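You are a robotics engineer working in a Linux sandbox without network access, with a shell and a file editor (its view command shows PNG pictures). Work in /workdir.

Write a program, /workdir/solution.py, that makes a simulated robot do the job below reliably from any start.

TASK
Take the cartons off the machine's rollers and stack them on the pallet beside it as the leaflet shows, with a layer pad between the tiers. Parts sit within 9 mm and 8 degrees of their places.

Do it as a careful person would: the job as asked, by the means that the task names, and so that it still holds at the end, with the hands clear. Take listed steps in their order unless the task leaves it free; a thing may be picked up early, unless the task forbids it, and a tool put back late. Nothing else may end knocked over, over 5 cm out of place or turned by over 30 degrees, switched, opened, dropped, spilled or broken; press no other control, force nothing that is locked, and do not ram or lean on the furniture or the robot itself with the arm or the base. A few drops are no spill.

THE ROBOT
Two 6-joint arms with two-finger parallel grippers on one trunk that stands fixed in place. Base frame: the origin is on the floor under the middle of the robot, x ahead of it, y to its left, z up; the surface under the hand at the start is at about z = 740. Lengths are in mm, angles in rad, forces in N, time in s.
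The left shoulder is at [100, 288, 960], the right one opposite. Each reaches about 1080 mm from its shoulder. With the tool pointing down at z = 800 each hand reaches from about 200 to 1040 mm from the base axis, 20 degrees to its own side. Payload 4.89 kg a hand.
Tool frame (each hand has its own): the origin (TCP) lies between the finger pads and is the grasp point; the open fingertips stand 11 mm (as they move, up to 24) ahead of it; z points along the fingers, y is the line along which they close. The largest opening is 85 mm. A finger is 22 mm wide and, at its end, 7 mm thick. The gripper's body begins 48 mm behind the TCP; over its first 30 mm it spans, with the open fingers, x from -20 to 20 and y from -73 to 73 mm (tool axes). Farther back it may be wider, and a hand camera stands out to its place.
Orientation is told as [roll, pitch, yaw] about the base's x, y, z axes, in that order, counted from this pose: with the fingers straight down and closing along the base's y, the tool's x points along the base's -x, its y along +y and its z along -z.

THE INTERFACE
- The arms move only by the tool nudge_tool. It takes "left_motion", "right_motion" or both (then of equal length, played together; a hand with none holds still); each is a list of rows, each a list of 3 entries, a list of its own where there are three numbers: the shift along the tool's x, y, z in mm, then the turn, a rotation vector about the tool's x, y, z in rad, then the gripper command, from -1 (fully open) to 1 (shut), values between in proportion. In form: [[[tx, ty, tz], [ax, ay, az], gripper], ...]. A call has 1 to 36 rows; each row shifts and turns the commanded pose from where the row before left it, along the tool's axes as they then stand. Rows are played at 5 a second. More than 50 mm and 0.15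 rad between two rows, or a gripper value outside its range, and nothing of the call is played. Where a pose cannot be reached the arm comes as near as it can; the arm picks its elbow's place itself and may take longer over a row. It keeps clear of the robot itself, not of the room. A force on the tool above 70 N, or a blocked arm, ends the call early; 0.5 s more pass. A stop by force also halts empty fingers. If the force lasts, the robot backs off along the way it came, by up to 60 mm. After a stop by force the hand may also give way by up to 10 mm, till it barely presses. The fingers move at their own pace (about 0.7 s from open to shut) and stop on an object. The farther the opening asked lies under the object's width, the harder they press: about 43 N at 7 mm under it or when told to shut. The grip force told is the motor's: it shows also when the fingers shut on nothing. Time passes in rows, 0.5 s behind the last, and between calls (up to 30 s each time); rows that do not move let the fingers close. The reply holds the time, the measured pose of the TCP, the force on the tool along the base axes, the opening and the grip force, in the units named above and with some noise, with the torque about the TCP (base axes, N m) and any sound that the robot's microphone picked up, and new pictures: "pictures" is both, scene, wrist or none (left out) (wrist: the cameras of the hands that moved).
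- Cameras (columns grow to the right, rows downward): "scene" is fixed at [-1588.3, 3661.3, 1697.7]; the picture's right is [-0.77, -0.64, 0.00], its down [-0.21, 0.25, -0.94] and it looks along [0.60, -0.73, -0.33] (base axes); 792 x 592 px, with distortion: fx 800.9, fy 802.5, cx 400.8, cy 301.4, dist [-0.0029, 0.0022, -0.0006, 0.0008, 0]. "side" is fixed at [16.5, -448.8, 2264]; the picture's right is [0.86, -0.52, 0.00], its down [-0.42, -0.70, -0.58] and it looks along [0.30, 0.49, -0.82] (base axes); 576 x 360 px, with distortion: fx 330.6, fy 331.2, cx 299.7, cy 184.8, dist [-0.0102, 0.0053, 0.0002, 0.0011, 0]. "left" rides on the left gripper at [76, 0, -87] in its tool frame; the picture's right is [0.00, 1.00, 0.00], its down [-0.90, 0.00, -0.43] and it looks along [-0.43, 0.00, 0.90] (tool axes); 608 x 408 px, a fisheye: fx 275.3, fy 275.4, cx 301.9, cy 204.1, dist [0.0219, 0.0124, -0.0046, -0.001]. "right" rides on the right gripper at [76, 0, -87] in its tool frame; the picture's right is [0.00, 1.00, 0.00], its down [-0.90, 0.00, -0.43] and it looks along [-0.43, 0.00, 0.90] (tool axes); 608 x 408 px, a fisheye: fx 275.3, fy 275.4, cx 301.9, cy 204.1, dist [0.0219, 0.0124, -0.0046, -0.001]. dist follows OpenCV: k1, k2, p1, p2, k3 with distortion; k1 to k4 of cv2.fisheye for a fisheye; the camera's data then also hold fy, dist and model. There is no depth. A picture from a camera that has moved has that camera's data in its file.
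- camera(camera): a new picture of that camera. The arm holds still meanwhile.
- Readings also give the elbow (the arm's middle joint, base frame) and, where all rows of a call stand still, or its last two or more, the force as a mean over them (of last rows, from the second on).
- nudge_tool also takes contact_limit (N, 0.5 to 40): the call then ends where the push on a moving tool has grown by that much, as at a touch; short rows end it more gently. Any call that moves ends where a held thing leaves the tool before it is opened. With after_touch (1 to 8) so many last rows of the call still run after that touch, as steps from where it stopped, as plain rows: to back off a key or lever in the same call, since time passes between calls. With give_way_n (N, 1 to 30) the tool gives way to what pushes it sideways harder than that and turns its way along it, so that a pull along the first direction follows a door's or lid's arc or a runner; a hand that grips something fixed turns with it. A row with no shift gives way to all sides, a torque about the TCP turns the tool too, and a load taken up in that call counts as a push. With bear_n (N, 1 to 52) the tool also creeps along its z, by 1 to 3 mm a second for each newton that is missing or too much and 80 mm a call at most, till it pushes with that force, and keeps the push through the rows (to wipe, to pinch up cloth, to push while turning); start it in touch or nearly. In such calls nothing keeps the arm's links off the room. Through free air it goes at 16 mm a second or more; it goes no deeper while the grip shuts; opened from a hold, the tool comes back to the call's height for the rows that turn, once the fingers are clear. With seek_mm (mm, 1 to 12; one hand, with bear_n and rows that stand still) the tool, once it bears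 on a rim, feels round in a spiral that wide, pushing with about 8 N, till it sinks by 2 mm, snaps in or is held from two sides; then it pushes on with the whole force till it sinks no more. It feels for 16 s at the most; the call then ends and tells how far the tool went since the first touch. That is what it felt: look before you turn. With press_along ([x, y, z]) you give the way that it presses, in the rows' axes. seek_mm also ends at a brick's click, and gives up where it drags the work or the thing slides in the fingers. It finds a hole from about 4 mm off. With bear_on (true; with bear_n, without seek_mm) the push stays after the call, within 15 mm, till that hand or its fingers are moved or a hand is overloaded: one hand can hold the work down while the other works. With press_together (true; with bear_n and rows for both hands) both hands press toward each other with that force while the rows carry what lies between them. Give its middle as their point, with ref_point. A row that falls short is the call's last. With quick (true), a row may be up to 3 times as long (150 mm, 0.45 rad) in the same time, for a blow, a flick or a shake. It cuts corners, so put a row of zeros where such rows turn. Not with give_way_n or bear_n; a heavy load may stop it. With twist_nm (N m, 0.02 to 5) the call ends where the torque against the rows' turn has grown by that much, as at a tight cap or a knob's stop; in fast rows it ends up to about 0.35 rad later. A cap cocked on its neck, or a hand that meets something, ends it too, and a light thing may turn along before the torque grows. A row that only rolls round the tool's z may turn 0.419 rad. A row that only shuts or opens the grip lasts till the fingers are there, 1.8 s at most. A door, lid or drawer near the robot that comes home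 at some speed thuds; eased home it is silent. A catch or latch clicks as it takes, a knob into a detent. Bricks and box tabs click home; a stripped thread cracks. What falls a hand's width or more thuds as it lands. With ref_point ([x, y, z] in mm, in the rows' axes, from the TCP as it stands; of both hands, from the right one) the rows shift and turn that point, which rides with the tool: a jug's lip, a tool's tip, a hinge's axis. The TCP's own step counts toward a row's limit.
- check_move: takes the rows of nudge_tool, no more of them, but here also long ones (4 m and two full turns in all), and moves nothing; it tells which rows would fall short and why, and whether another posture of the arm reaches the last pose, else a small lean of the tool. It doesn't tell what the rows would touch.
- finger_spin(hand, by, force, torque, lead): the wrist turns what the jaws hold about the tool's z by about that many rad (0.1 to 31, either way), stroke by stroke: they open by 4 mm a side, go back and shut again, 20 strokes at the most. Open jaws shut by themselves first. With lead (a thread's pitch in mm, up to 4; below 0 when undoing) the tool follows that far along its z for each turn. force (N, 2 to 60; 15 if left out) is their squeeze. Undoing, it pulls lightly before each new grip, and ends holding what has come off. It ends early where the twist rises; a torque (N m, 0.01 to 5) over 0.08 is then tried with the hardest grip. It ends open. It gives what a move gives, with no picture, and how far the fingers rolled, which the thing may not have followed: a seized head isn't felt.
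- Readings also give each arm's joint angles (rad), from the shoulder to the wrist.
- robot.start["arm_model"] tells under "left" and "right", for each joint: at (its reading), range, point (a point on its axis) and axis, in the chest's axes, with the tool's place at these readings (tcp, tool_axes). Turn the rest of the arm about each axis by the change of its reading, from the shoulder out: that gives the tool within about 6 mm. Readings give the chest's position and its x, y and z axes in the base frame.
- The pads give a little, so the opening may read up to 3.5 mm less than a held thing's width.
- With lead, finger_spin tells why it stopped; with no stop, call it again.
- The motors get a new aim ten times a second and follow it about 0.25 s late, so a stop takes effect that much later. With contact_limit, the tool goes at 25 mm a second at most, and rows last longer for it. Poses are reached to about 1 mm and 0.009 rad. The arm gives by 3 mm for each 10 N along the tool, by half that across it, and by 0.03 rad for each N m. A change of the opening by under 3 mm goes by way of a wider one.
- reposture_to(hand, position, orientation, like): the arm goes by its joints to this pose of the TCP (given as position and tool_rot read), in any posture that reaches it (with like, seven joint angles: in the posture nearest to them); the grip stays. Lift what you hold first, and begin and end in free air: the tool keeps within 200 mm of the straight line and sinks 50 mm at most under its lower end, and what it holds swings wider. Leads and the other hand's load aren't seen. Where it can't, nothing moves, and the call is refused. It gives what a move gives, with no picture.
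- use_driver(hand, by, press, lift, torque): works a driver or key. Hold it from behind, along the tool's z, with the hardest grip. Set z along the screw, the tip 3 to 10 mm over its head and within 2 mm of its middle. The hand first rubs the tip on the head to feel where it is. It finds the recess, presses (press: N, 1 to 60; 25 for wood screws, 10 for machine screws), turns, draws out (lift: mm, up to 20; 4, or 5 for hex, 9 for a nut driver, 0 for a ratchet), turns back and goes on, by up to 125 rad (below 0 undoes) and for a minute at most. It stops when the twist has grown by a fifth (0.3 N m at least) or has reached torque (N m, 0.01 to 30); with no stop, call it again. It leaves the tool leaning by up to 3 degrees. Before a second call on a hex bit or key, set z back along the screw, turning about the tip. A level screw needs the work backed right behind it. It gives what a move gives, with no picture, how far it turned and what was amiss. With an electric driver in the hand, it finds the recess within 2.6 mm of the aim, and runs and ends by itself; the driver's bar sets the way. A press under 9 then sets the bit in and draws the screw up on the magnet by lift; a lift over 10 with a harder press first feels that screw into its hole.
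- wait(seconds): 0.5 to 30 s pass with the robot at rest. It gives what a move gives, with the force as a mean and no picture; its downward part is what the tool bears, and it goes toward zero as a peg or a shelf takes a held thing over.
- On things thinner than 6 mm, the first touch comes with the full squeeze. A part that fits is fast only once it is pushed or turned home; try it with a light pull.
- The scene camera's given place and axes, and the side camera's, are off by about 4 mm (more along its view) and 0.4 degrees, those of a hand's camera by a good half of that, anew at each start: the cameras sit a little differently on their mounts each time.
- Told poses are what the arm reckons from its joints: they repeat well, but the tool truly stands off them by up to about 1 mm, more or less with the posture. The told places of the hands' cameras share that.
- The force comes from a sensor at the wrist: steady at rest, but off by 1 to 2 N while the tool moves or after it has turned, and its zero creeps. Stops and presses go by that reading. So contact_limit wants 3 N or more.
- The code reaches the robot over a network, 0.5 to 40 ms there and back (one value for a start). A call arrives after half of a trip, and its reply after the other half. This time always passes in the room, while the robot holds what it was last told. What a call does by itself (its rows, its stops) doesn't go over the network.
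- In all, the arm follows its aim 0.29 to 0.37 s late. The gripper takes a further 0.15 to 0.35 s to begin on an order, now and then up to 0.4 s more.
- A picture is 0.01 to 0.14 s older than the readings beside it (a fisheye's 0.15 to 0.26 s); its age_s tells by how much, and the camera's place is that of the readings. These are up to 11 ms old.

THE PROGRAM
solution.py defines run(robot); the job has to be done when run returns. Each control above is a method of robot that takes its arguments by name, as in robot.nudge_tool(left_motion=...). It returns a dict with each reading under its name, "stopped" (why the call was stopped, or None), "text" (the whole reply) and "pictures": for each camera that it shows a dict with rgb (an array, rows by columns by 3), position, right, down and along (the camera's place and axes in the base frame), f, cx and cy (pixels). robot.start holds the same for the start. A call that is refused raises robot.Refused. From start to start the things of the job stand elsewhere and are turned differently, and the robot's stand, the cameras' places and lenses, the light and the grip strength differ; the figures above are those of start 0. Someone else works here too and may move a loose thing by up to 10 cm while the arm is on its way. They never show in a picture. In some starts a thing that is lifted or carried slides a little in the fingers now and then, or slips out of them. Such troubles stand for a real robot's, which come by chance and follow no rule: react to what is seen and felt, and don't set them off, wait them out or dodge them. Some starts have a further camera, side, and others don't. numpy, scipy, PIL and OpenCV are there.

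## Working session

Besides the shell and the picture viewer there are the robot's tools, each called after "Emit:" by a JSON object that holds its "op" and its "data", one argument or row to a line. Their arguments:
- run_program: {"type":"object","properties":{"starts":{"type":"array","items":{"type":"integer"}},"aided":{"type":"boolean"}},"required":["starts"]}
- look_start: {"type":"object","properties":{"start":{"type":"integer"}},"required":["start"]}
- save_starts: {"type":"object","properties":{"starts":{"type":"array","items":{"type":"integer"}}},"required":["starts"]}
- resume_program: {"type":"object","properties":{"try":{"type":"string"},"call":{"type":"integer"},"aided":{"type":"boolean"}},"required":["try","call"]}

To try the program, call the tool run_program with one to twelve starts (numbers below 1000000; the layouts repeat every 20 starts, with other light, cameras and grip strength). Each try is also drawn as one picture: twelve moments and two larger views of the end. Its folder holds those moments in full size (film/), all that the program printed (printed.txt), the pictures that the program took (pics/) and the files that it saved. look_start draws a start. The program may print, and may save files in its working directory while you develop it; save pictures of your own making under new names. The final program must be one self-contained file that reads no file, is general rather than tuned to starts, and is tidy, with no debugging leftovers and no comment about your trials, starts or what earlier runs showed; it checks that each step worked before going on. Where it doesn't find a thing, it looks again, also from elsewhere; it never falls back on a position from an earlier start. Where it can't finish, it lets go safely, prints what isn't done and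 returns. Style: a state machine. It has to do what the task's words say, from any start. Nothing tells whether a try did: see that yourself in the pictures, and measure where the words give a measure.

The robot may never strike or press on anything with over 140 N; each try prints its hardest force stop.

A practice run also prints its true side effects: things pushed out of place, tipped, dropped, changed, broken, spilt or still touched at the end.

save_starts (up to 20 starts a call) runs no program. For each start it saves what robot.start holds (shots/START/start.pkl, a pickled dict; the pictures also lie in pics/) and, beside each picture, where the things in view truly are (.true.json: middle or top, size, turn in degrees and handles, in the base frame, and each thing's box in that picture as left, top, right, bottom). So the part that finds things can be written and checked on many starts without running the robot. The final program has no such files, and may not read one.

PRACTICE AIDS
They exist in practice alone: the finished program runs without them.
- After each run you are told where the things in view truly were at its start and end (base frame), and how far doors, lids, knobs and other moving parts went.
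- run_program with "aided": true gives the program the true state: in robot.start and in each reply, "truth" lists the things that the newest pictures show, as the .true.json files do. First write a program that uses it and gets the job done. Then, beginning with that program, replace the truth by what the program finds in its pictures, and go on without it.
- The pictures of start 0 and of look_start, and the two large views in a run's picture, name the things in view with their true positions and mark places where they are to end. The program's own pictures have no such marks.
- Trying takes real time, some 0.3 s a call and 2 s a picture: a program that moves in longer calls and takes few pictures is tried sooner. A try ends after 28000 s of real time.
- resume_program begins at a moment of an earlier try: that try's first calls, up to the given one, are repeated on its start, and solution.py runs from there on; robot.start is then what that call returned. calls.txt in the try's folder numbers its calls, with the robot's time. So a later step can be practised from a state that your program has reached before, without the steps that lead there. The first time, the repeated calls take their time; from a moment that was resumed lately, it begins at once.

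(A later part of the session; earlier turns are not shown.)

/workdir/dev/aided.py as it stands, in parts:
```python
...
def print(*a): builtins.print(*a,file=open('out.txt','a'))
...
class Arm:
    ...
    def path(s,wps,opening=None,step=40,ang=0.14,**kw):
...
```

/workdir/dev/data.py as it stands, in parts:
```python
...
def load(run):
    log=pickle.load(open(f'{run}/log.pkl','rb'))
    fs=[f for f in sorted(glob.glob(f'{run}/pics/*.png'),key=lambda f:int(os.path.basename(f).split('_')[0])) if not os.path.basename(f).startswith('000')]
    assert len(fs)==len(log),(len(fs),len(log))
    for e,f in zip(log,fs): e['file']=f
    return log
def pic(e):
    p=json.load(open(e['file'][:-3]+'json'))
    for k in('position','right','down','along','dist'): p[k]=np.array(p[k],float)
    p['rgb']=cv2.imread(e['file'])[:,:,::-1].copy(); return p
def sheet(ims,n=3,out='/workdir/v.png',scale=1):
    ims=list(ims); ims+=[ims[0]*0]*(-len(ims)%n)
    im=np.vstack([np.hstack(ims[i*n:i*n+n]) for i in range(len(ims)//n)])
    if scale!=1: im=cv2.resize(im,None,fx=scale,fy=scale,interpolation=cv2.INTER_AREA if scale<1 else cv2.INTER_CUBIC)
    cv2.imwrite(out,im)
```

View /workdir/v.png

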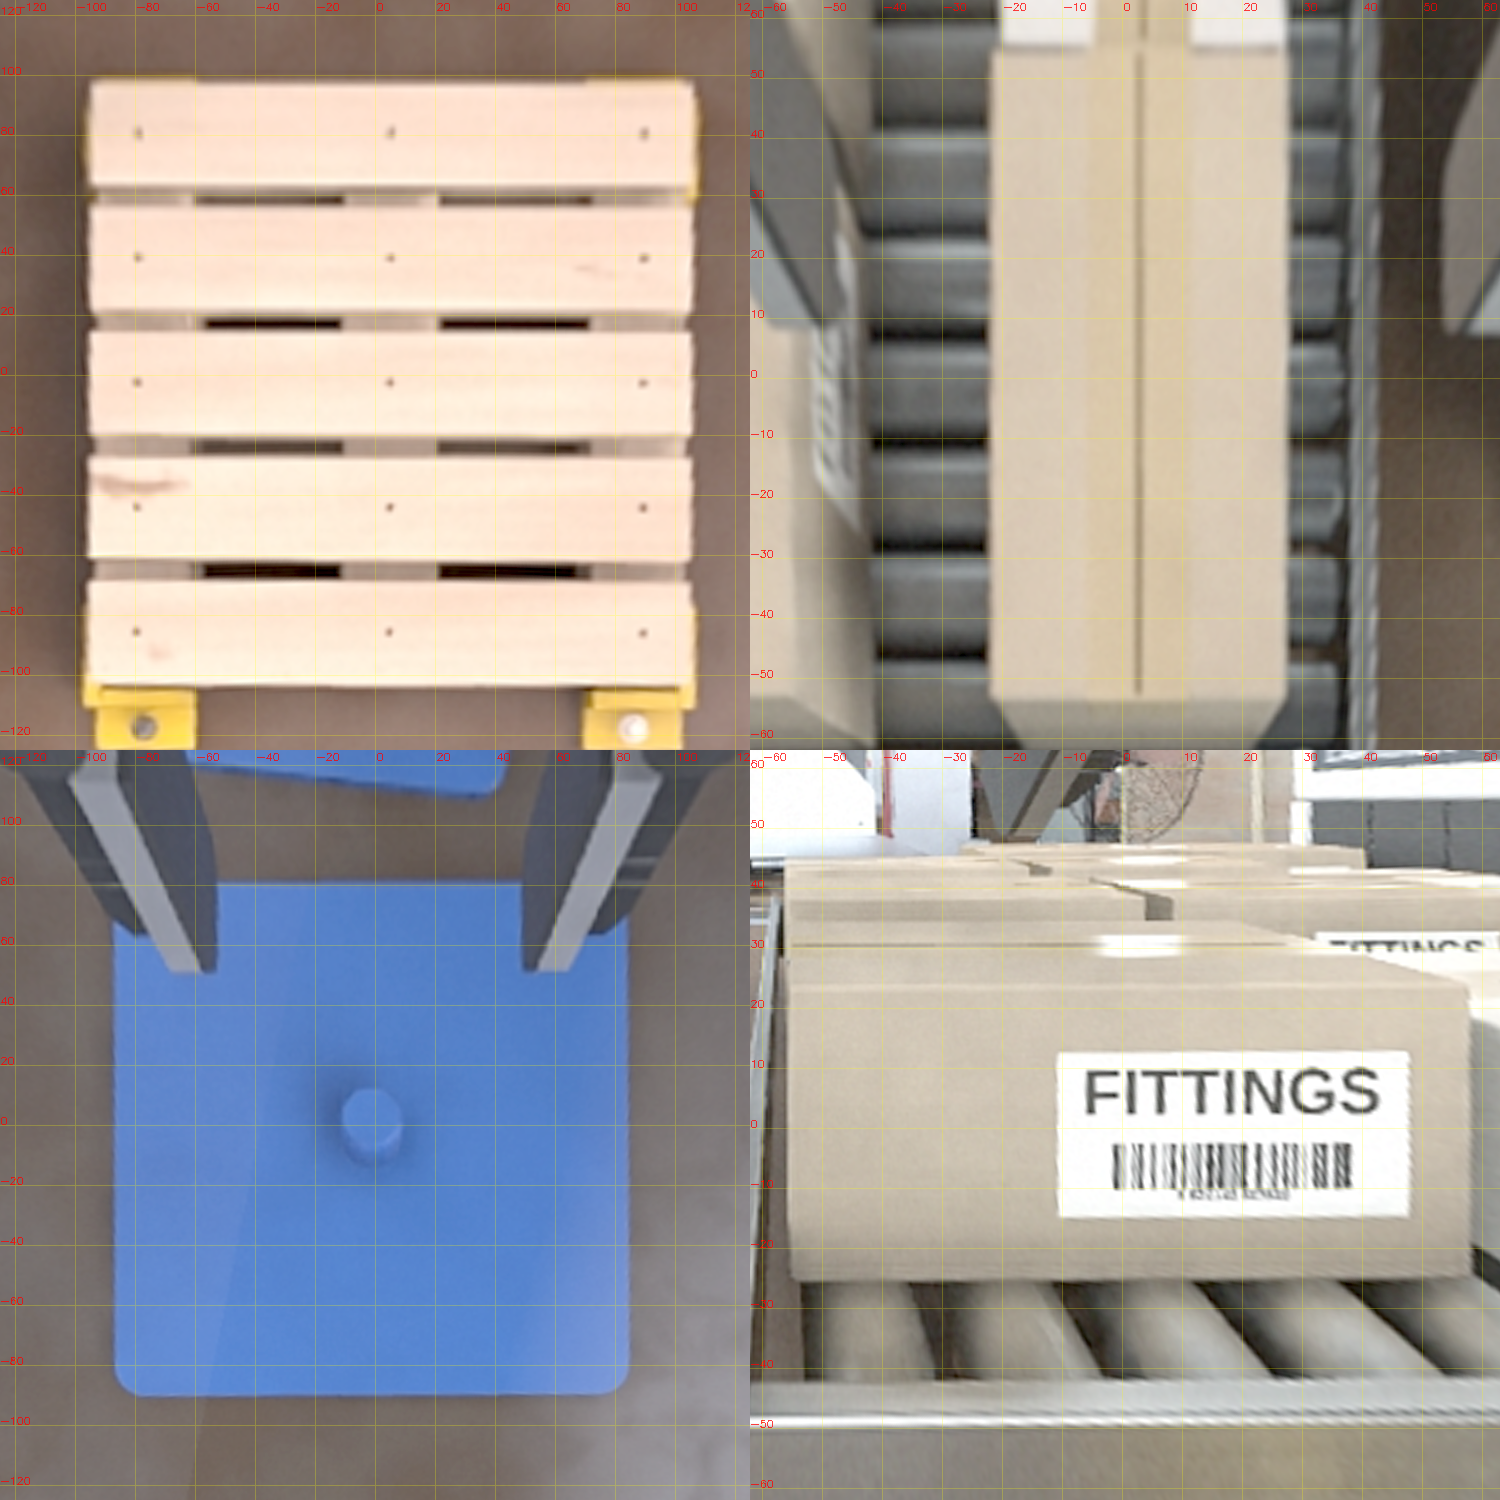

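```bash
cd /workdir && ls -la . dev runs && cat dev/base.py dev/cam.py dev/data.py
```

```text
.:
total 24640
drwxr-xr-x  7 agent agent    4096 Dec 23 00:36 .
drwxr-xr-x 22 root  root     4096 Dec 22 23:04 ..
drwxr-xr-x  2 agent agent    4096 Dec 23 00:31 dev
-rw-r--r--  1 agent agent 2928691 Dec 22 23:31 leaf18.png
-rw-r--r--  1 agent agent 3323484 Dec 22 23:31 leaf5.png
-rw-r--r--  1 agent agent 5293556 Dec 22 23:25 m_left.png
-rw-r--r--  1 agent agent 5049036 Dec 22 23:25 m_right.png
-rw-r--r--  1 agent agent 5275917 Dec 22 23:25 m_side.png
drwxr-xr-x  2 agent agent    4096 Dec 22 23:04 pics
drwxr-xr-x 20 agent agent    4096 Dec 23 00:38 runs
drwxr-xr-x 22 agent agent    4096 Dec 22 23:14 shots
-rw-r--r--  1 agent agent    1355 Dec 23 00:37 solution.py
drwxr-xr-x  3 agent agent    4096 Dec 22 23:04 start0
-rw-r--r--  1 agent agent     620 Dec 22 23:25 summ.py
-rw-r--r--  1 agent agent     806 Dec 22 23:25 summ2.py
-rw-r--r--  1 agent agent 2212648 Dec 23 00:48 v.png
-rw-r--r--  1 agent agent 1085239 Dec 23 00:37 v2.png

dev:
total 36
drwxr-xr-x 2 agent agent 4096 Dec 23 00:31 .
drwxr-xr-x 7 agent agent 4096 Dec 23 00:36 ..
-rw-r--r-- 1 agent agent 9495 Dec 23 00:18 aided.py
-rw-r--r-- 1 agent agent 1073 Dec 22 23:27 base.py
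-rw-r--r-- 1 agent agent 1701 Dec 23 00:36 cam.py
-rw-r--r-- 1 agent agent  882 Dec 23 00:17 data.py
-rw-r--r-- 1 agent agent  496 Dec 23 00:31 events.py

runs:
total 80
drwxr-xr-x 20 agent agent 4096 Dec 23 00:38 .
drwxr-xr-x  7 agent agent 4096 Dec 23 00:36 ..
drwxr-xr-x  3 agent agent 4096 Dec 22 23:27 002_start13
drwxr-xr-x  4 agent agent 4096 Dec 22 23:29 003_start13
drwxr-xr-x  4 agent agent 4096 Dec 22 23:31 004_start18
drwxr-xr-x  4 agent agent 4096 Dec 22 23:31 004_start5
drwxr-xr-x  4 agent agent 4096 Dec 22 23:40 005_start4
drwxr-xr-x  4 agent agent 4096 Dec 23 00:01 006_start13
drwxr-xr-x  4 agent agent 4096 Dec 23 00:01 006_start19
drwxr-xr-x  4 agent agent 4096 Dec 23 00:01 006_start4
drwxr-xr-x  4 agent agent 4096 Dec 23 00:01 006_start9
drwxr-xr-x  4 agent agent 4096 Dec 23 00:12 007_start4
drwxr-xr-x  4 agent agent 4096 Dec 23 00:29 008_start0
drwxr-xr-x  4 agent agent 4096 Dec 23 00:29 008_start13
drwxr-xr-x  4 agent agent 4096 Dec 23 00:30 008_start14
drwxr-xr-x  4 agent agent 4096 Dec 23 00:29 008_start19
drwxr-xr-x  4 agent agent 4096 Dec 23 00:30 008_start3
drwxr-xr-x  4 agent agent 4096 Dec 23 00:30 008_start9
drwxr-xr-x  4 agent agent 4096 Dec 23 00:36 009_start5
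drwxr-xr-x  4 agent agent 4096 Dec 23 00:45 010_start19
import numpy as np, cv2, pickle
from scipy.spatial.transform import Rotation as Rot
R0=np.diag([-1.,1.,-1.])
def Rof(rpy): return Rot.from_euler('xyz',rpy).as_matrix()@R0
class Arm:
    def __init__(s,robot,hand):
        s.r=robot; s.h=hand; s.g=-1.0; s.last=robot.start
        s.p=np.array(robot.start[hand+'_position']); s.R=Rof(robot.start[hand+'_tool_rot'])
    def rows(s,p,R,g=None,step=45,ang=0.14):
        p=np.array(p,float)
        if g is None: g=s.g
        rv=Rot.from_matrix(s.R.T@R).as_rotvec()
        n=max(1,int(np.ceil(max(np.linalg.norm(p-s.p)/step,np.linalg.norm(rv)/ang))))
        out=[]; d=(p-s.p)/n; Rc=s.R.copy()
        for i in range(n):
            out.append([list(map(float,Rc.T@d)),list(map(float,rv/n)),float(g)])
            Rc=Rc@Rot.from_rotvec(rv/n).as_matrix()
        s.p=p; s.R=R; s.g=g
        return out
    def go(s,p,R,g=None,step=45,ang=0.14,**kw):
        rows=s.rows(p,R,g,step,ang)
        for i in range(0,len(rows),36):
            r=s.r.nudge_tool(**{s.h+'_motion':rows[i:i+36]},**kw)
        s.last=r
        return r
import numpy as np, cv2
def project(pic,P):
    P=np.asarray(P,float); d=P-np.asarray(pic['position'],float)
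    x=d@np.asarray(pic['right']); y=d@np.asarray(pic['down']); z=d@np.asarray(pic['along'])
    k=pic['dist']
    if pic['model']=='fisheye':
        r=np.hypot(x,y); t=np.arctan2(r,z); t2=t*t
        s=t*(1+t2*(k[0]+t2*(k[1]+t2*(k[2]+t2*k[3]))))/np.maximum(r,1e-9)
        return np.stack([pic['cx']+pic['f']*x*s,pic['cy']+pic['fy']*y*s],-1)
    x=x/z;y=y/z;r2=x*x+y*y; q=1+r2*(k[0]+r2*(k[1]+r2*k[4]))
    return np.stack([pic['cx']+pic['f']*(x*q+2*k[2]*x*y+k[3]*(r2+2*x*x)),pic['cy']+pic['fy']*(y*q+k[2]*(r2+2*y*y)+2*k[3]*x*y)],-1)
def rect(pic,o,u,v,w,h,s):
    a,b=np.meshgrid(np.arange(int(w*s))/s,np.arange(int(h*s))/s)
    uv=project(pic,np.asarray(o)+a[...,None]*np.asarray(u)+b[...,None]*np.asarray(v)).astype(np.float32)
    return cv2.remap(np.ascontiguousarray(pic['rgb'][:,:,::-1]),uv[...,0],uv[...,1],cv2.INTER_CUBIC)
def grid(pic,o,u,v,ur,vr,s,step=20,gain=1.0,flipv=True):
    """picture rectified on a plane, with a labelled grid; u to the right, v upward"""
    o=np.array(o,float);u=np.array(u,float);v=np.array(v,float)
    im=rect(pic,o+u*ur[0]+v*vr[1],u,-v,ur[1]-ur[0],vr[1]-vr[0],s)
    im=(255*np.clip(im/255.*gain,0,1)**0.6).astype(np.uint8); ov=im.copy()
    for a in range(int(np.ceil(ur[0]/step))*step,ur[1],step):
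        x=int((a-ur[0])*s); cv2.line(ov,(x,0),(x,9999),(0,255,255),1); cv2.putText(im,str(a),(x+1,10),0,0.35,(0,0,255),1)
    for a in range(int(np.ceil(vr[0]/step))*step,vr[1],step):
        y=int((vr[1]-a)*s); cv2.line(ov,(0,y),(9999,y),(0,255,255),1); cv2.putText(im,str(a),(0,y-1),0,0.35,(0,0,255),1)
    return cv2.addWeighted(im,.75,ov,.25,0)
import pickle,glob,json,cv2,numpy as np,os
def load(run):
    log=pickle.load(open(f'{run}/log.pkl','rb'))
    fs=[f for f in sorted(glob.glob(f'{run}/pics/*.png'),key=lambda f:int(os.path.basename(f).split('_')[0])) if not os.path.basename(f).startswith('000')]
    assert len(fs)==len(log),(len(fs),len(log))
    for e,f in zip(log,fs): e['file']=f
    return log
def pic(e):
    p=json.load(open(e['file'][:-3]+'json'))
    for k in('position','right','down','along','dist'): p[k]=np.array(p[k],float)
    p['rgb']=cv2.imread(e['file'])[:,:,::-1].copy(); return p
def sheet(ims,n=3,out='/workdir/v.png',scale=1):
    ims=list(ims); ims+=[ims[0]*0]*(-len(ims)%n)
    im=np.vstack([np.hstack(ims[i*n:i*n+n]) for i in range(len(ims)//n)])
    if scale!=1: im=cv2.resize(im,None,fx=scale,fy=scale,interpolation=cv2.INTER_AREA if scale<1 else cv2.INTER_CUBIC)
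    cv2.imwrite(out,im)
```

```bash
cd /workdir && cat dev/aided.py
```

```text
import numpy as np, cv2, pickle
from scipy.spatial.transform import Rotation as Rot
R0=np.diag([-1.,1.,-1.])
def Rof(rpy): return Rot.from_euler('xyz',rpy).as_matrix()@R0
def rz(a): return Rot.from_euler('z',a).as_matrix()
def wrap(a,p=2*np.pi): return (a+p/2)%p-p/2
LOG=[];TR=[]
import builtins
def print(*a): builtins.print(*a,file=open('out.txt','a'))
def reach(hand,p,R):
    base=np.array([60,420 if hand=='left' else -420,960.]); s=1 if hand=='left' else -1
    w=p-242*R[:,2]-base
    r=np.hypot(w[0],w[1]); q=np.arctan2(w[1],w[0])+s*np.arcsin(min(1,133/r))*0+0
    q=np.arctan2(w[1],w[0])+s*np.arcsin(min(1,30/r))
    f=np.array([np.cos(q),np.sin(q),0]); n=np.array([-f[1],f[0],0])
    a5=np.cross(R[:,2],n); a5/=np.linalg.norm(a5)
    if a5@f<0: a5=-a5
    e=w-100*a5
    return 817-np.hypot(e@f,e[2])
class Arm:
    def __init__(s,robot,hand):
        s.r=robot; s.h=hand; s.g=-1.0; s.take(robot.start)
    def take(s,r):
        TR.append((r['t'],s.h,r[s.h+'_position'],r[s.h+'_opening'],r.get('truth'),r['stopped'],r['text'])); s.last=r; s.p=np.array(r[s.h+'_position']); s.R=Rof(r[s.h+'_tool_rot']); s.open=r[s.h+'_opening']
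    def path(s,wps,opening=None,step=40,ang=0.14,**kw):
        if opening is not None: s.g=float(np.clip(1-opening/42.5,-1,1))
        rows=[];p0,Rc=s.p,s.R
        for p,R in wps:
            p=np.array(p,float); rv=Rot.from_matrix(Rc.T@R).as_rotvec()
            n=max(1,int(np.ceil(max(np.linalg.norm(p-p0)/step,np.linalg.norm(rv)/ang))))
            for i in range(n):
                rows.append([list(map(float,Rc.T@(p-p0)/n)),list(map(float,rv/n)),s.g]); Rc=Rc@Rot.from_rotvec(rv/n).as_matrix()
            p0=p
        for i in range(0,len(rows),36):
            r=s.r.nudge_tool(**{s.h+'_motion':rows[i:i+36]},**kw); s.take(r)
            if r['stopped']:
                if 'as was asked' not in r['stopped']: print('STOP',r['t'],s.h,r['stopped'],s.p,s.open)
                break
        if 'sound' in r['text'] or 'heard' in r['text']: print('SOUND',r['t'],[l for l in r['text'].split('\n') if 'sound' in l or 'heard' in l])
        return r['stopped']
    def go(s,p,R=None,opening=None,**kw): return s.path([(p,s.R if R is None else R)],opening,**kw)
    def grip(s,o):
        s.g=float(np.clip(1-o/42.5,-1,1)); s.take(s.r.nudge_tool(**{s.h+'_motion':[[[0,0,0],[0,0,0],s.g]]}))
    def snap(s,tag):
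        r=s.r.camera(camera=s.h)
        LOG.append(dict(tag=tag,hand=s.h,p=s.p,R=s.R,open=s.open,truth=r['truth'],t=s.last['t']))
        return r['truth']
SL=[(57,-27,-90),(27,57,0),(-57,27,-90),(-27,-57,0)]
def run(robot):
    try: job(robot)
    finally: pickle.dump(LOG,open('log.pkl','wb')); pickle.dump(TR,open('tr.pkl','wb'))
def job(robot):
    L=Arm(robot,'left'); Rr=Arm(robot,'right')
    T=robot.start['truth']
    pal=[t for t in T if 'pallet' in t['name']][0]; pc=np.array(pal['centre'])*[1,1,0]
    def look(a,tgt,h,yaw,tag,back=30):
        for b,tilt in [(back,0),(back+40,0),(back+80,0),(back+120,0),(back+150,.2)]:
            R=Rof([0,-tilt,yaw]); p=np.array(tgt)+rz(yaw)@[-b,0,h]
            if reach(a.h,p,R)>12: break
        a.path([([a.p[0],a.p[1],max(a.p[2],min(p[2],a.p[2]+30))],a.R),(p,R)],85)
        return a.snap(tag)
    look(Rr,pc+[0,0,778],230,0,'pallet'); look(Rr,pc+[0,0,778],150,1.2,'pallet')
    look(Rr,pc+[0,-280,743],300,0,'pads',back=0)
    park=lambda: Rr.go([480,-480,1050],R0,85)
    park()
    look(L,pc+[0,0,778],230,0,'pallet'); look(L,pc+[0,0,778],150,-1.4,'pallet')
    zs=778
    for tier in range(3):
        kind='white' if tier==2 else 'brown'; H=40 if tier==2 else 48
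        slots=[(x,y if tier!=1 else -y,a) for x,y,a in SL]
        slots=[slots[i] for i in ((3,0,1,2) if tier!=1 else (1,0,3,2))]
        for sx,sy,sa in slots:
            sa=np.radians(sa); sp=pc+[sx,sy,zs+H]
            for attempt in range(4):
                T=look(L,pc+[-20,340,840],260,0,'rollers',back=-20)
                cs=[t for t in T if kind in t['name'] and not(np.abs(np.array(t['centre'])-pc)[:2].max()<100) ]
                cs+=[t for t in T if kind in t['name'] and np.abs(np.array(t['centre'])-pc)[:2].max()<100 and t['foot_top_z'][0]>zs-3 and attempt and min(np.hypot(t['centre'][0]-pc[0]-x,t['centre'][1]-pc[1]-y) for x,y,_ in slots)>8]
                cs=[t for t in cs if t['tilt']<10]
                if not cs: print('none left'); return
                c=min(cs,key=lambda t:t['centre'][1]+0.1*t['centre'][0])
                off=-np.sign((rz(-sa)@[sx,sy,0])[0])*15
                for tilt in (0,.15,.3,.45):
                    Rs=Rof([0,-tilt,sa]); ps=sp+rz(sa)@[off,0,-5]
                    if reach('left',ps+[0,0,65],Rs)>15: break
                for k in range(3):
                    cy=wrap(np.radians(c['yaw']),np.pi); Rg=Rof([0,-tilt,cy])
                    pg=np.array([*c['centre'][:2],c['foot_top_z'][1]-5])+rz(cy)@[off,0,0]
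                    L.path([(pg+[0,0,85],Rg)],68)
                    T=L.snap('pre')
                    c2=min([t for t in T if kind in t['name']],key=lambda t:np.linalg.norm(np.array(t['centre'])-c['centre']))
                    if np.linalg.norm(np.array(c2['centre'])-c['centre'])<2: break
                    print('MOVED',L.last['t'],c,c2); c=c2
                L.go(pg+[0,0,30],Rg)
                if L.go(pg,Rg,contact_limit=6):
                    print('TOUCH on way down',L.last['t'],L.p-pg); L.go(L.p+[0,0,80]); continue
                L.grip(0); T=L.snap('gripped')
                c2=min([t for t in T if kind in t['name']],key=lambda t:np.linalg.norm(np.array(t['centre'])-c['centre']))
                if np.linalg.norm(np.array(c2['centre'])-c['centre'])>4: print('MOVED at grip',L.last['t'],c,c2,L.open); L.grip(70); L.go(L.p+[0,0,80]); continue
                if abs(L.open-49)>4: print('BADGRIP',L.open); L.grip(70); L.go(L.p+[0,0,80]); continue
                def rel(T):
                    t=min([t for t in T if kind in t['name']],key=lambda t:np.linalg.norm(np.array(t['centre'])-L.p))
                    return np.round(rz(-np.arctan2(-L.R[0,1],L.R[1,1]))@(np.array(t['centre'])-L.p)),t['tilt'],t['yaw']
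                zc=max(pg[2],ps[2])+H+14
                st=L.go([pg[0],pg[1],zc],Rg)
                r1=rel(L.last['truth'])
                if not st: st=L.go([ps[0],ps[1],zc],Rs)
                if not st and zc>ps[2]+H+15: st=L.go(ps+[0,0,H+14],Rs)
                T=L.snap('over'); r2=rel(T)
                if st or L.open<40:
                    print('LOST',L.last['t'],r1,r2,L.open,L.p)
                    robot.wait(seconds=1); T=L.snap('lost'); print([ (t['name'][6:11],t['centre'],t['yaw'],t['tilt']) for t in T if 'carton' in t['name']]); continue
                if np.abs(r2[0]-[-off,0,5-H/2]).max()>2 or r2[1]>1: print('SLID',L.last['t'],off,r1,r2)
                ps=ps-rz(sa)@[r2[0][0]+off,0,0]
                out=np.array([np.sign(sx),np.sign(sy),0])*3
                L.go(ps+out+[0,0,H+12],Rs)
                st=L.path([(ps+out+[0,0,8],Rs),(ps+[0,0,5],Rs),(ps-[0,0,6],Rs)],contact_limit=5)
                if abs(L.p[2]-ps[2])>2: print('PLACE dz',L.p[2]-ps[2],st)
                L.grip(64); L.go(L.p+[0,0,75]); T=L.snap('placed')
                t=min([t for t in T if kind in t['name']],key=lambda t:np.linalg.norm(np.array(t['centre'])-sp+[0,0,H/2]))
                print('placed',tier,round(L.last['t']),tilt,np.array(t['centre'])-sp+[0,0,H/2],t['yaw'],t['tilt'])
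                break
        zs+=H
        look(L,pc+[0,0,zs],170,-0.5,'tier')
        if tier==2: break
        L.go([pc[0]-60,pc[1]+380,1080],R0)
        for attempt in range(4):
            T=look(Rr,pc+[0,-280,743],300,0,'pads',back=0)
            ps_=[t for t in T if 'pad' in t['name'] and (np.abs(np.array(t['centre'])-pc)[:2].max()>100)]
            if not ps_: print('no pad'); return
            c=min(ps_,key=lambda t:t['centre'][0])
            for k in range(3):
                cy=wrap(np.radians(c['yaw']),np.pi/2); Rg=Rof([0,0,cy]); pg=np.array([*c['centre'][:2],c['foot_top_z'][0]+29.5])
                Rr.go(pg+[0,0,100],Rg,50); T=Rr.snap('padpre')
                c2=min([t for t in T if 'pad' in t['name']],key=lambda t:np.linalg.norm(np.array(t['centre'])-c['centre']))
                if np.linalg.norm(np.array(c2['centre'])-c['centre'])<2: break
                print('MOVED',Rr.last['t'],c,c2); c=c2
            Rr.go(pg+[0,0,25],Rg); Rr.go(pg,Rg,contact_limit=6); Rr.grip(0)
            if abs(Rr.open-19)>4: print('BADGRIP pad',Rr.open); Rr.grip(50); Rr.go(Rr.p+[0,0,80]); continue
            ps=pc+[0,0,zs+29.5]
            st=Rr.go([pg[0],pg[1],ps[2]+25],Rg)
            if not st: st=Rr.go(ps+[0,0,25],R0)
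            T=Rr.snap('padover')
            if st or Rr.open<10:
                robot.wait(seconds=1); T=Rr.snap('lost'); print('LOSTPAD',Rr.last['t'],Rr.p,[t for t in T if 'pad' in t['name']]); continue
            t=min([t for t in T if 'pad' in t['name']],key=lambda t:np.linalg.norm(np.array(t['centre'])-Rr.p))
            print('pad in hand',np.array(t['centre'])-Rr.p,t['yaw'],t['tilt'])
            Rr.go(ps-[0,0,8],R0,contact_limit=5); print('pad dz',Rr.p[2]-ps[2])
            Rr.grip(45); Rr.go(Rr.p+[0,0,100]); T=Rr.snap('padplaced')
            t=min([t for t in T if 'pad' in t['name']],key=lambda t:np.linalg.norm(np.array(t['centre'])-ps))
            print('pad placed',np.array(t['centre'])-pc,t['yaw'],t['tilt'],t['foot_top_z'])
            break
        park(); zs+=2.5
        look(L,pc+[0,0,zs],200,-0.5,'padcheck')
    L.go([pc[0]-60,pc[1]+380,1080],R0)
```

```bash
cd /workdir && python3 -c "
import sys; sys.path.insert(0,'dev')
from data import *
L=load('runs/008_start13')
print([(i,e['tag'],e['hand'][0]) for i,e in enumerate(L)])
sheet([pic(e)['rgb'][:,:,::-1] for e in L[:12]],3)
print(L[5]['truth'][:3])
"; cat shots/0/pics/000_left.true.json | head -60
```

```text
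[(0, 'pallet', 'r'), (1, 'pallet', 'r'), (2, 'pads', 'r'), (3, 'pallet', 'l'), (4, 'pallet', 'l'), (5, 'rollers', 'l'), (6, 'pre', 'l'), (7, 'gripped', 'l'), (8, 'over', 'l'), (9, 'placed', 'l'), (10, 'rollers', 'l'), (11, 'pre', 'l'), (12, 'gripped', 'l'), (13, 'over', 'l'), (14, 'placed', 'l'), (15, 'rollers', 'l'), (16, 'pre', 'l'), (17, 'gripped', 'l'), (18, 'over', 'l'), (19, 'placed', 'l'), (20, 'rollers', 'l'), (21, 'pre', 'l'), (22, 'gripped', 'l'), (23, 'over', 'l'), (24, 'placed', 'l'), (25, 'tier', 'l'), (26, 'pads', 'r'), (27, 'padpre', 'r'), (28, 'padover', 'r'), (29, 'padplaced', 'r'), (30, 'padcheck', 'l'), (31, 'rollers', 'l'), (32, 'pre', 'l'), (33, 'gripped', 'l'), (34, 'over', 'l'), (35, 'placed', 'l'), (36, 'rollers', 'l'), (37, 'pre', 'l'), (38, 'gripped', 'l'), (39, 'over', 'l'), (40, 'placed', 'l'), (41, 'rollers', 'l'), (42, 'pre', 'l'), (43, 'gripped', 'l'), (44, 'over', 'l'), (45, 'placed', 'l'), (46, 'rollers', 'l'), (47, 'pre', 'l'), (48, 'gripped', 'l'), (49, 'over', 'l'), (50, 'placed', 'l'), (51, 'tier', 'l'), (52, 'pads', 'r'), (53, 'padpre', 'r'), (54, 'padover', 'r'), (55, 'padplaced', 'r'), (56, 'padcheck', 'l'), (57, 'rollers', 'l'), (58, 'pre', 'l'), (59, 'gripped', 'l'), (60, 'over', 'l'), (61, 'placed', 'l'), (62, 'rollers', 'l'), (63, 'pre', 'l'), (64, 'gripped', 'l'), (65, 'over', 'l'), (66, 'placed', 'l'), (67, 'rollers', 'l'), (68, 'pre', 'l'), (69, 'gripped', 'l'), (70, 'over', 'l'), (71, 'placed', 'l'), (72, 'rollers', 'l'), (73, 'pre', 'l'), (74, 'gripped', 'l'), (75, 'over', 'l'), (76, 'placed', 'l'), (77, 'tier', 'l')]
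[{'name': 'small brown carton', 'centre': [447.0, 182.0, 816.0], 'size': [110.0, 50.0, 48.0], 'yaw': 0.0, 'tilt': 0, 'foot_top_z': [792.0, 840.0]}, {'name': 'small brown carton', 'centre': [683.0, 182.0, 816.0], 'size': [110.0, 50.0, 48.0], 'yaw': 1.0, 'tilt': 0, 'foot_top_z': [792.0, 840.0]}, {'name': 'small brown carton', 'centre': [565.0, 434.0, 816.0], 'size': [110.0, 50.0, 48.0], 'yaw': 1.0, 'tilt': 0, 'foot_top_z': [792.0, 840.0]}]
{"time_s": 0.0, "things": [{"name": "small brown carton", "centre": [547.0, 182.0, 816.0], "size": [110.0, 50.0, 48.0], "yaw": 0.0, "tilt": 0, "foot_top_z": [792.0, 840.0], "box": [90, 163, 158, 259]}, {"name": "small brown carton", "centre": [783.0, 182.0, 816.0], "size": [110.0, 50.0, 48.0], "yaw": 1.0, "tilt": 0, "foot_top_z": [792.0, 840.0], "box": [166, 320, 198, 363]}, {"name": "small brown carton", "centre": [665.0, 434.0, 816.0], "size": [110.0, 50.0, 48.0], "yaw": 1.0, "tilt": 0, "foot_top_z": [792.0, 840.0], "box": [298, 246, 342, 328]}, {"name": "small brown carton", "centre": [547.0, 350.0, 816.0], "size": [110.0, 50.0, 48.0], "yaw": 1.0, "tilt": 0, "foot_top_z": [792.0, 840.0], "box": [216, 159, 275, 264]}, {"name": "layer pad", "centre": [546.0, -279.0, 751.0], "size": [170.0, 170.0, 22.0], "yaw": 159.0, "tilt": 0, "foot_top_z": [740.0, 762.0], "box": [-21, 141, 26, 236]}, {"name": "small brown carton", "centre": [783.0, 434.0, 816.0], "size": [110.0, 50.0, 48.0], "yaw": 1.0, "tilt": 0, "foot_top_z": [792.0, 840.0], "box": [299, 307, 336, 370]}, {"name": "small brown carton", "centre": [665.0, 350.0, 816.0], "size": [110.0, 50.0, 48.0], "yaw": 1.0, "tilt": 0, "foot_top_z": [792.0, 840.0], "box": [229, 252, 279, 328]}, {"name": "small brown carton", "centre": [546.0, 274.0, 816.0], "size": [110.0, 50.0, 48.0], "yaw": 2.0, "tilt":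 0, "foot_top_z": [792.0, 840.0], "box": [150, 159, 220, 261]}, {"name": "small brown carton", "centre": [665.0, 266.0, 816.0], "size": [110.0, 50.0, 48.0], "yaw": 0.0, "tilt": 0, "foot_top_z": [792.0, 840.0], "box": [182, 249, 227, 325]}, {"name": "layer pad", "centre": [787.0, -290.0, 751.0], "size": [170.0, 170.0, 22.0], "yaw": -90.0, "tilt": 0, "foot_top_z": [740.0, 762.0], "box": [4, 248, 65, 308]}, {"name": "small white carton", "centre": [547.0, 434.0, 812.0], "size": [110.0, 50.0, 40.0], "yaw": 1.0, "tilt": 0, "foot_top_z": [792.0, 832.0], "box": [298, 158, 348, 259]}, {"name": "small white carton", "centre": [665.0, 182.0, 812.0], "size": [110.0, 50.0, 40.0], "yaw": 1.0, "tilt": 0, "foot_top_z": [792.0, 832.0], "box": [118, 241, 166, 298]}, {"name": "small white carton", "centre": [783.0, 350.0, 812.0], "size": [110.0, 50.0, 40.0], "yaw": 0.0, "tilt": 0, "foot_top_z": [792.0, 832.0], "box": [243, 311, 283, 366]}, {"name": "small white carton", "centre": [783.0, 266.0, 812.0], "size": [110.0, 50.0, 40.0], "yaw": -1.0, "tilt": 0, "foot_top_z": [792.0, 832.0], "box": [190, 303, 238, 364]}, {"name": "small pallet", "centre": [685.0, -32.0, 759.0], "size": [200.0, 200.0, 38.0], "yaw": -90.0, "tilt": 0, "foot_top_z": [740.0, 778.0], "box": [24, 209, 133, 311]}]}
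```

View /workdir/v.png

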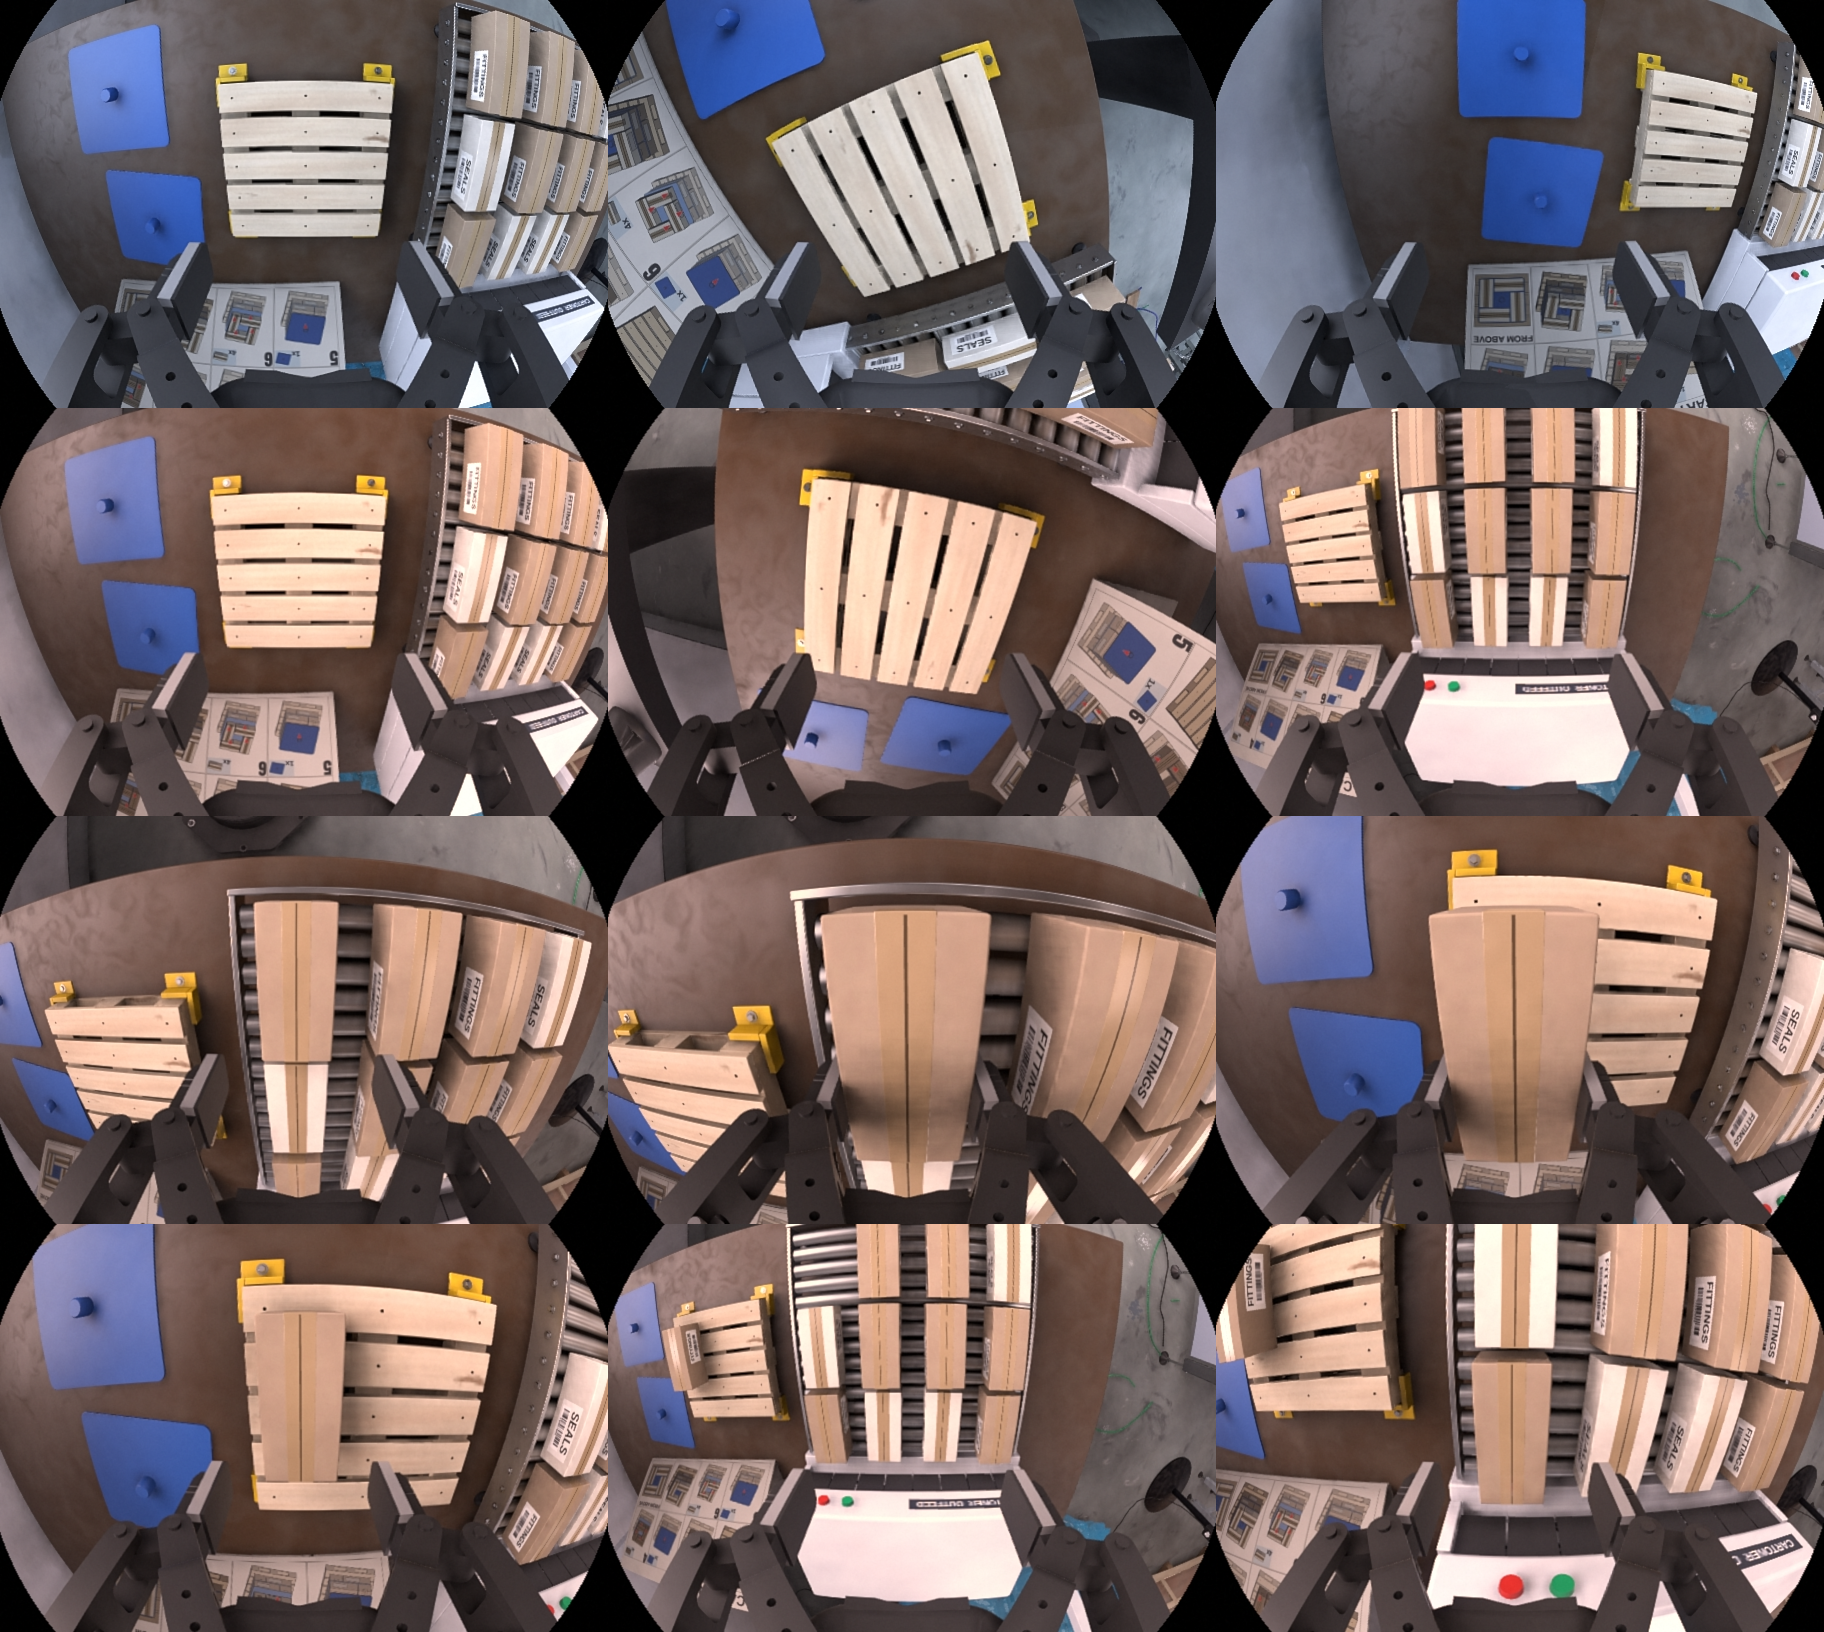

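```bash
cd /workdir && python3 -c "
import sys; sys.path.insert(0,'dev')
from data import *
sheet([cv2.imread(f'shots/{i}/pics/000_right.png') for i in range(20)],4,'v.png',0.75)
sheet([cv2.imread(f'shots/{i}/pics/000_left.png') for i in range(20)],4,'v2.png',0.75)
"
```

```text
(no output)
```

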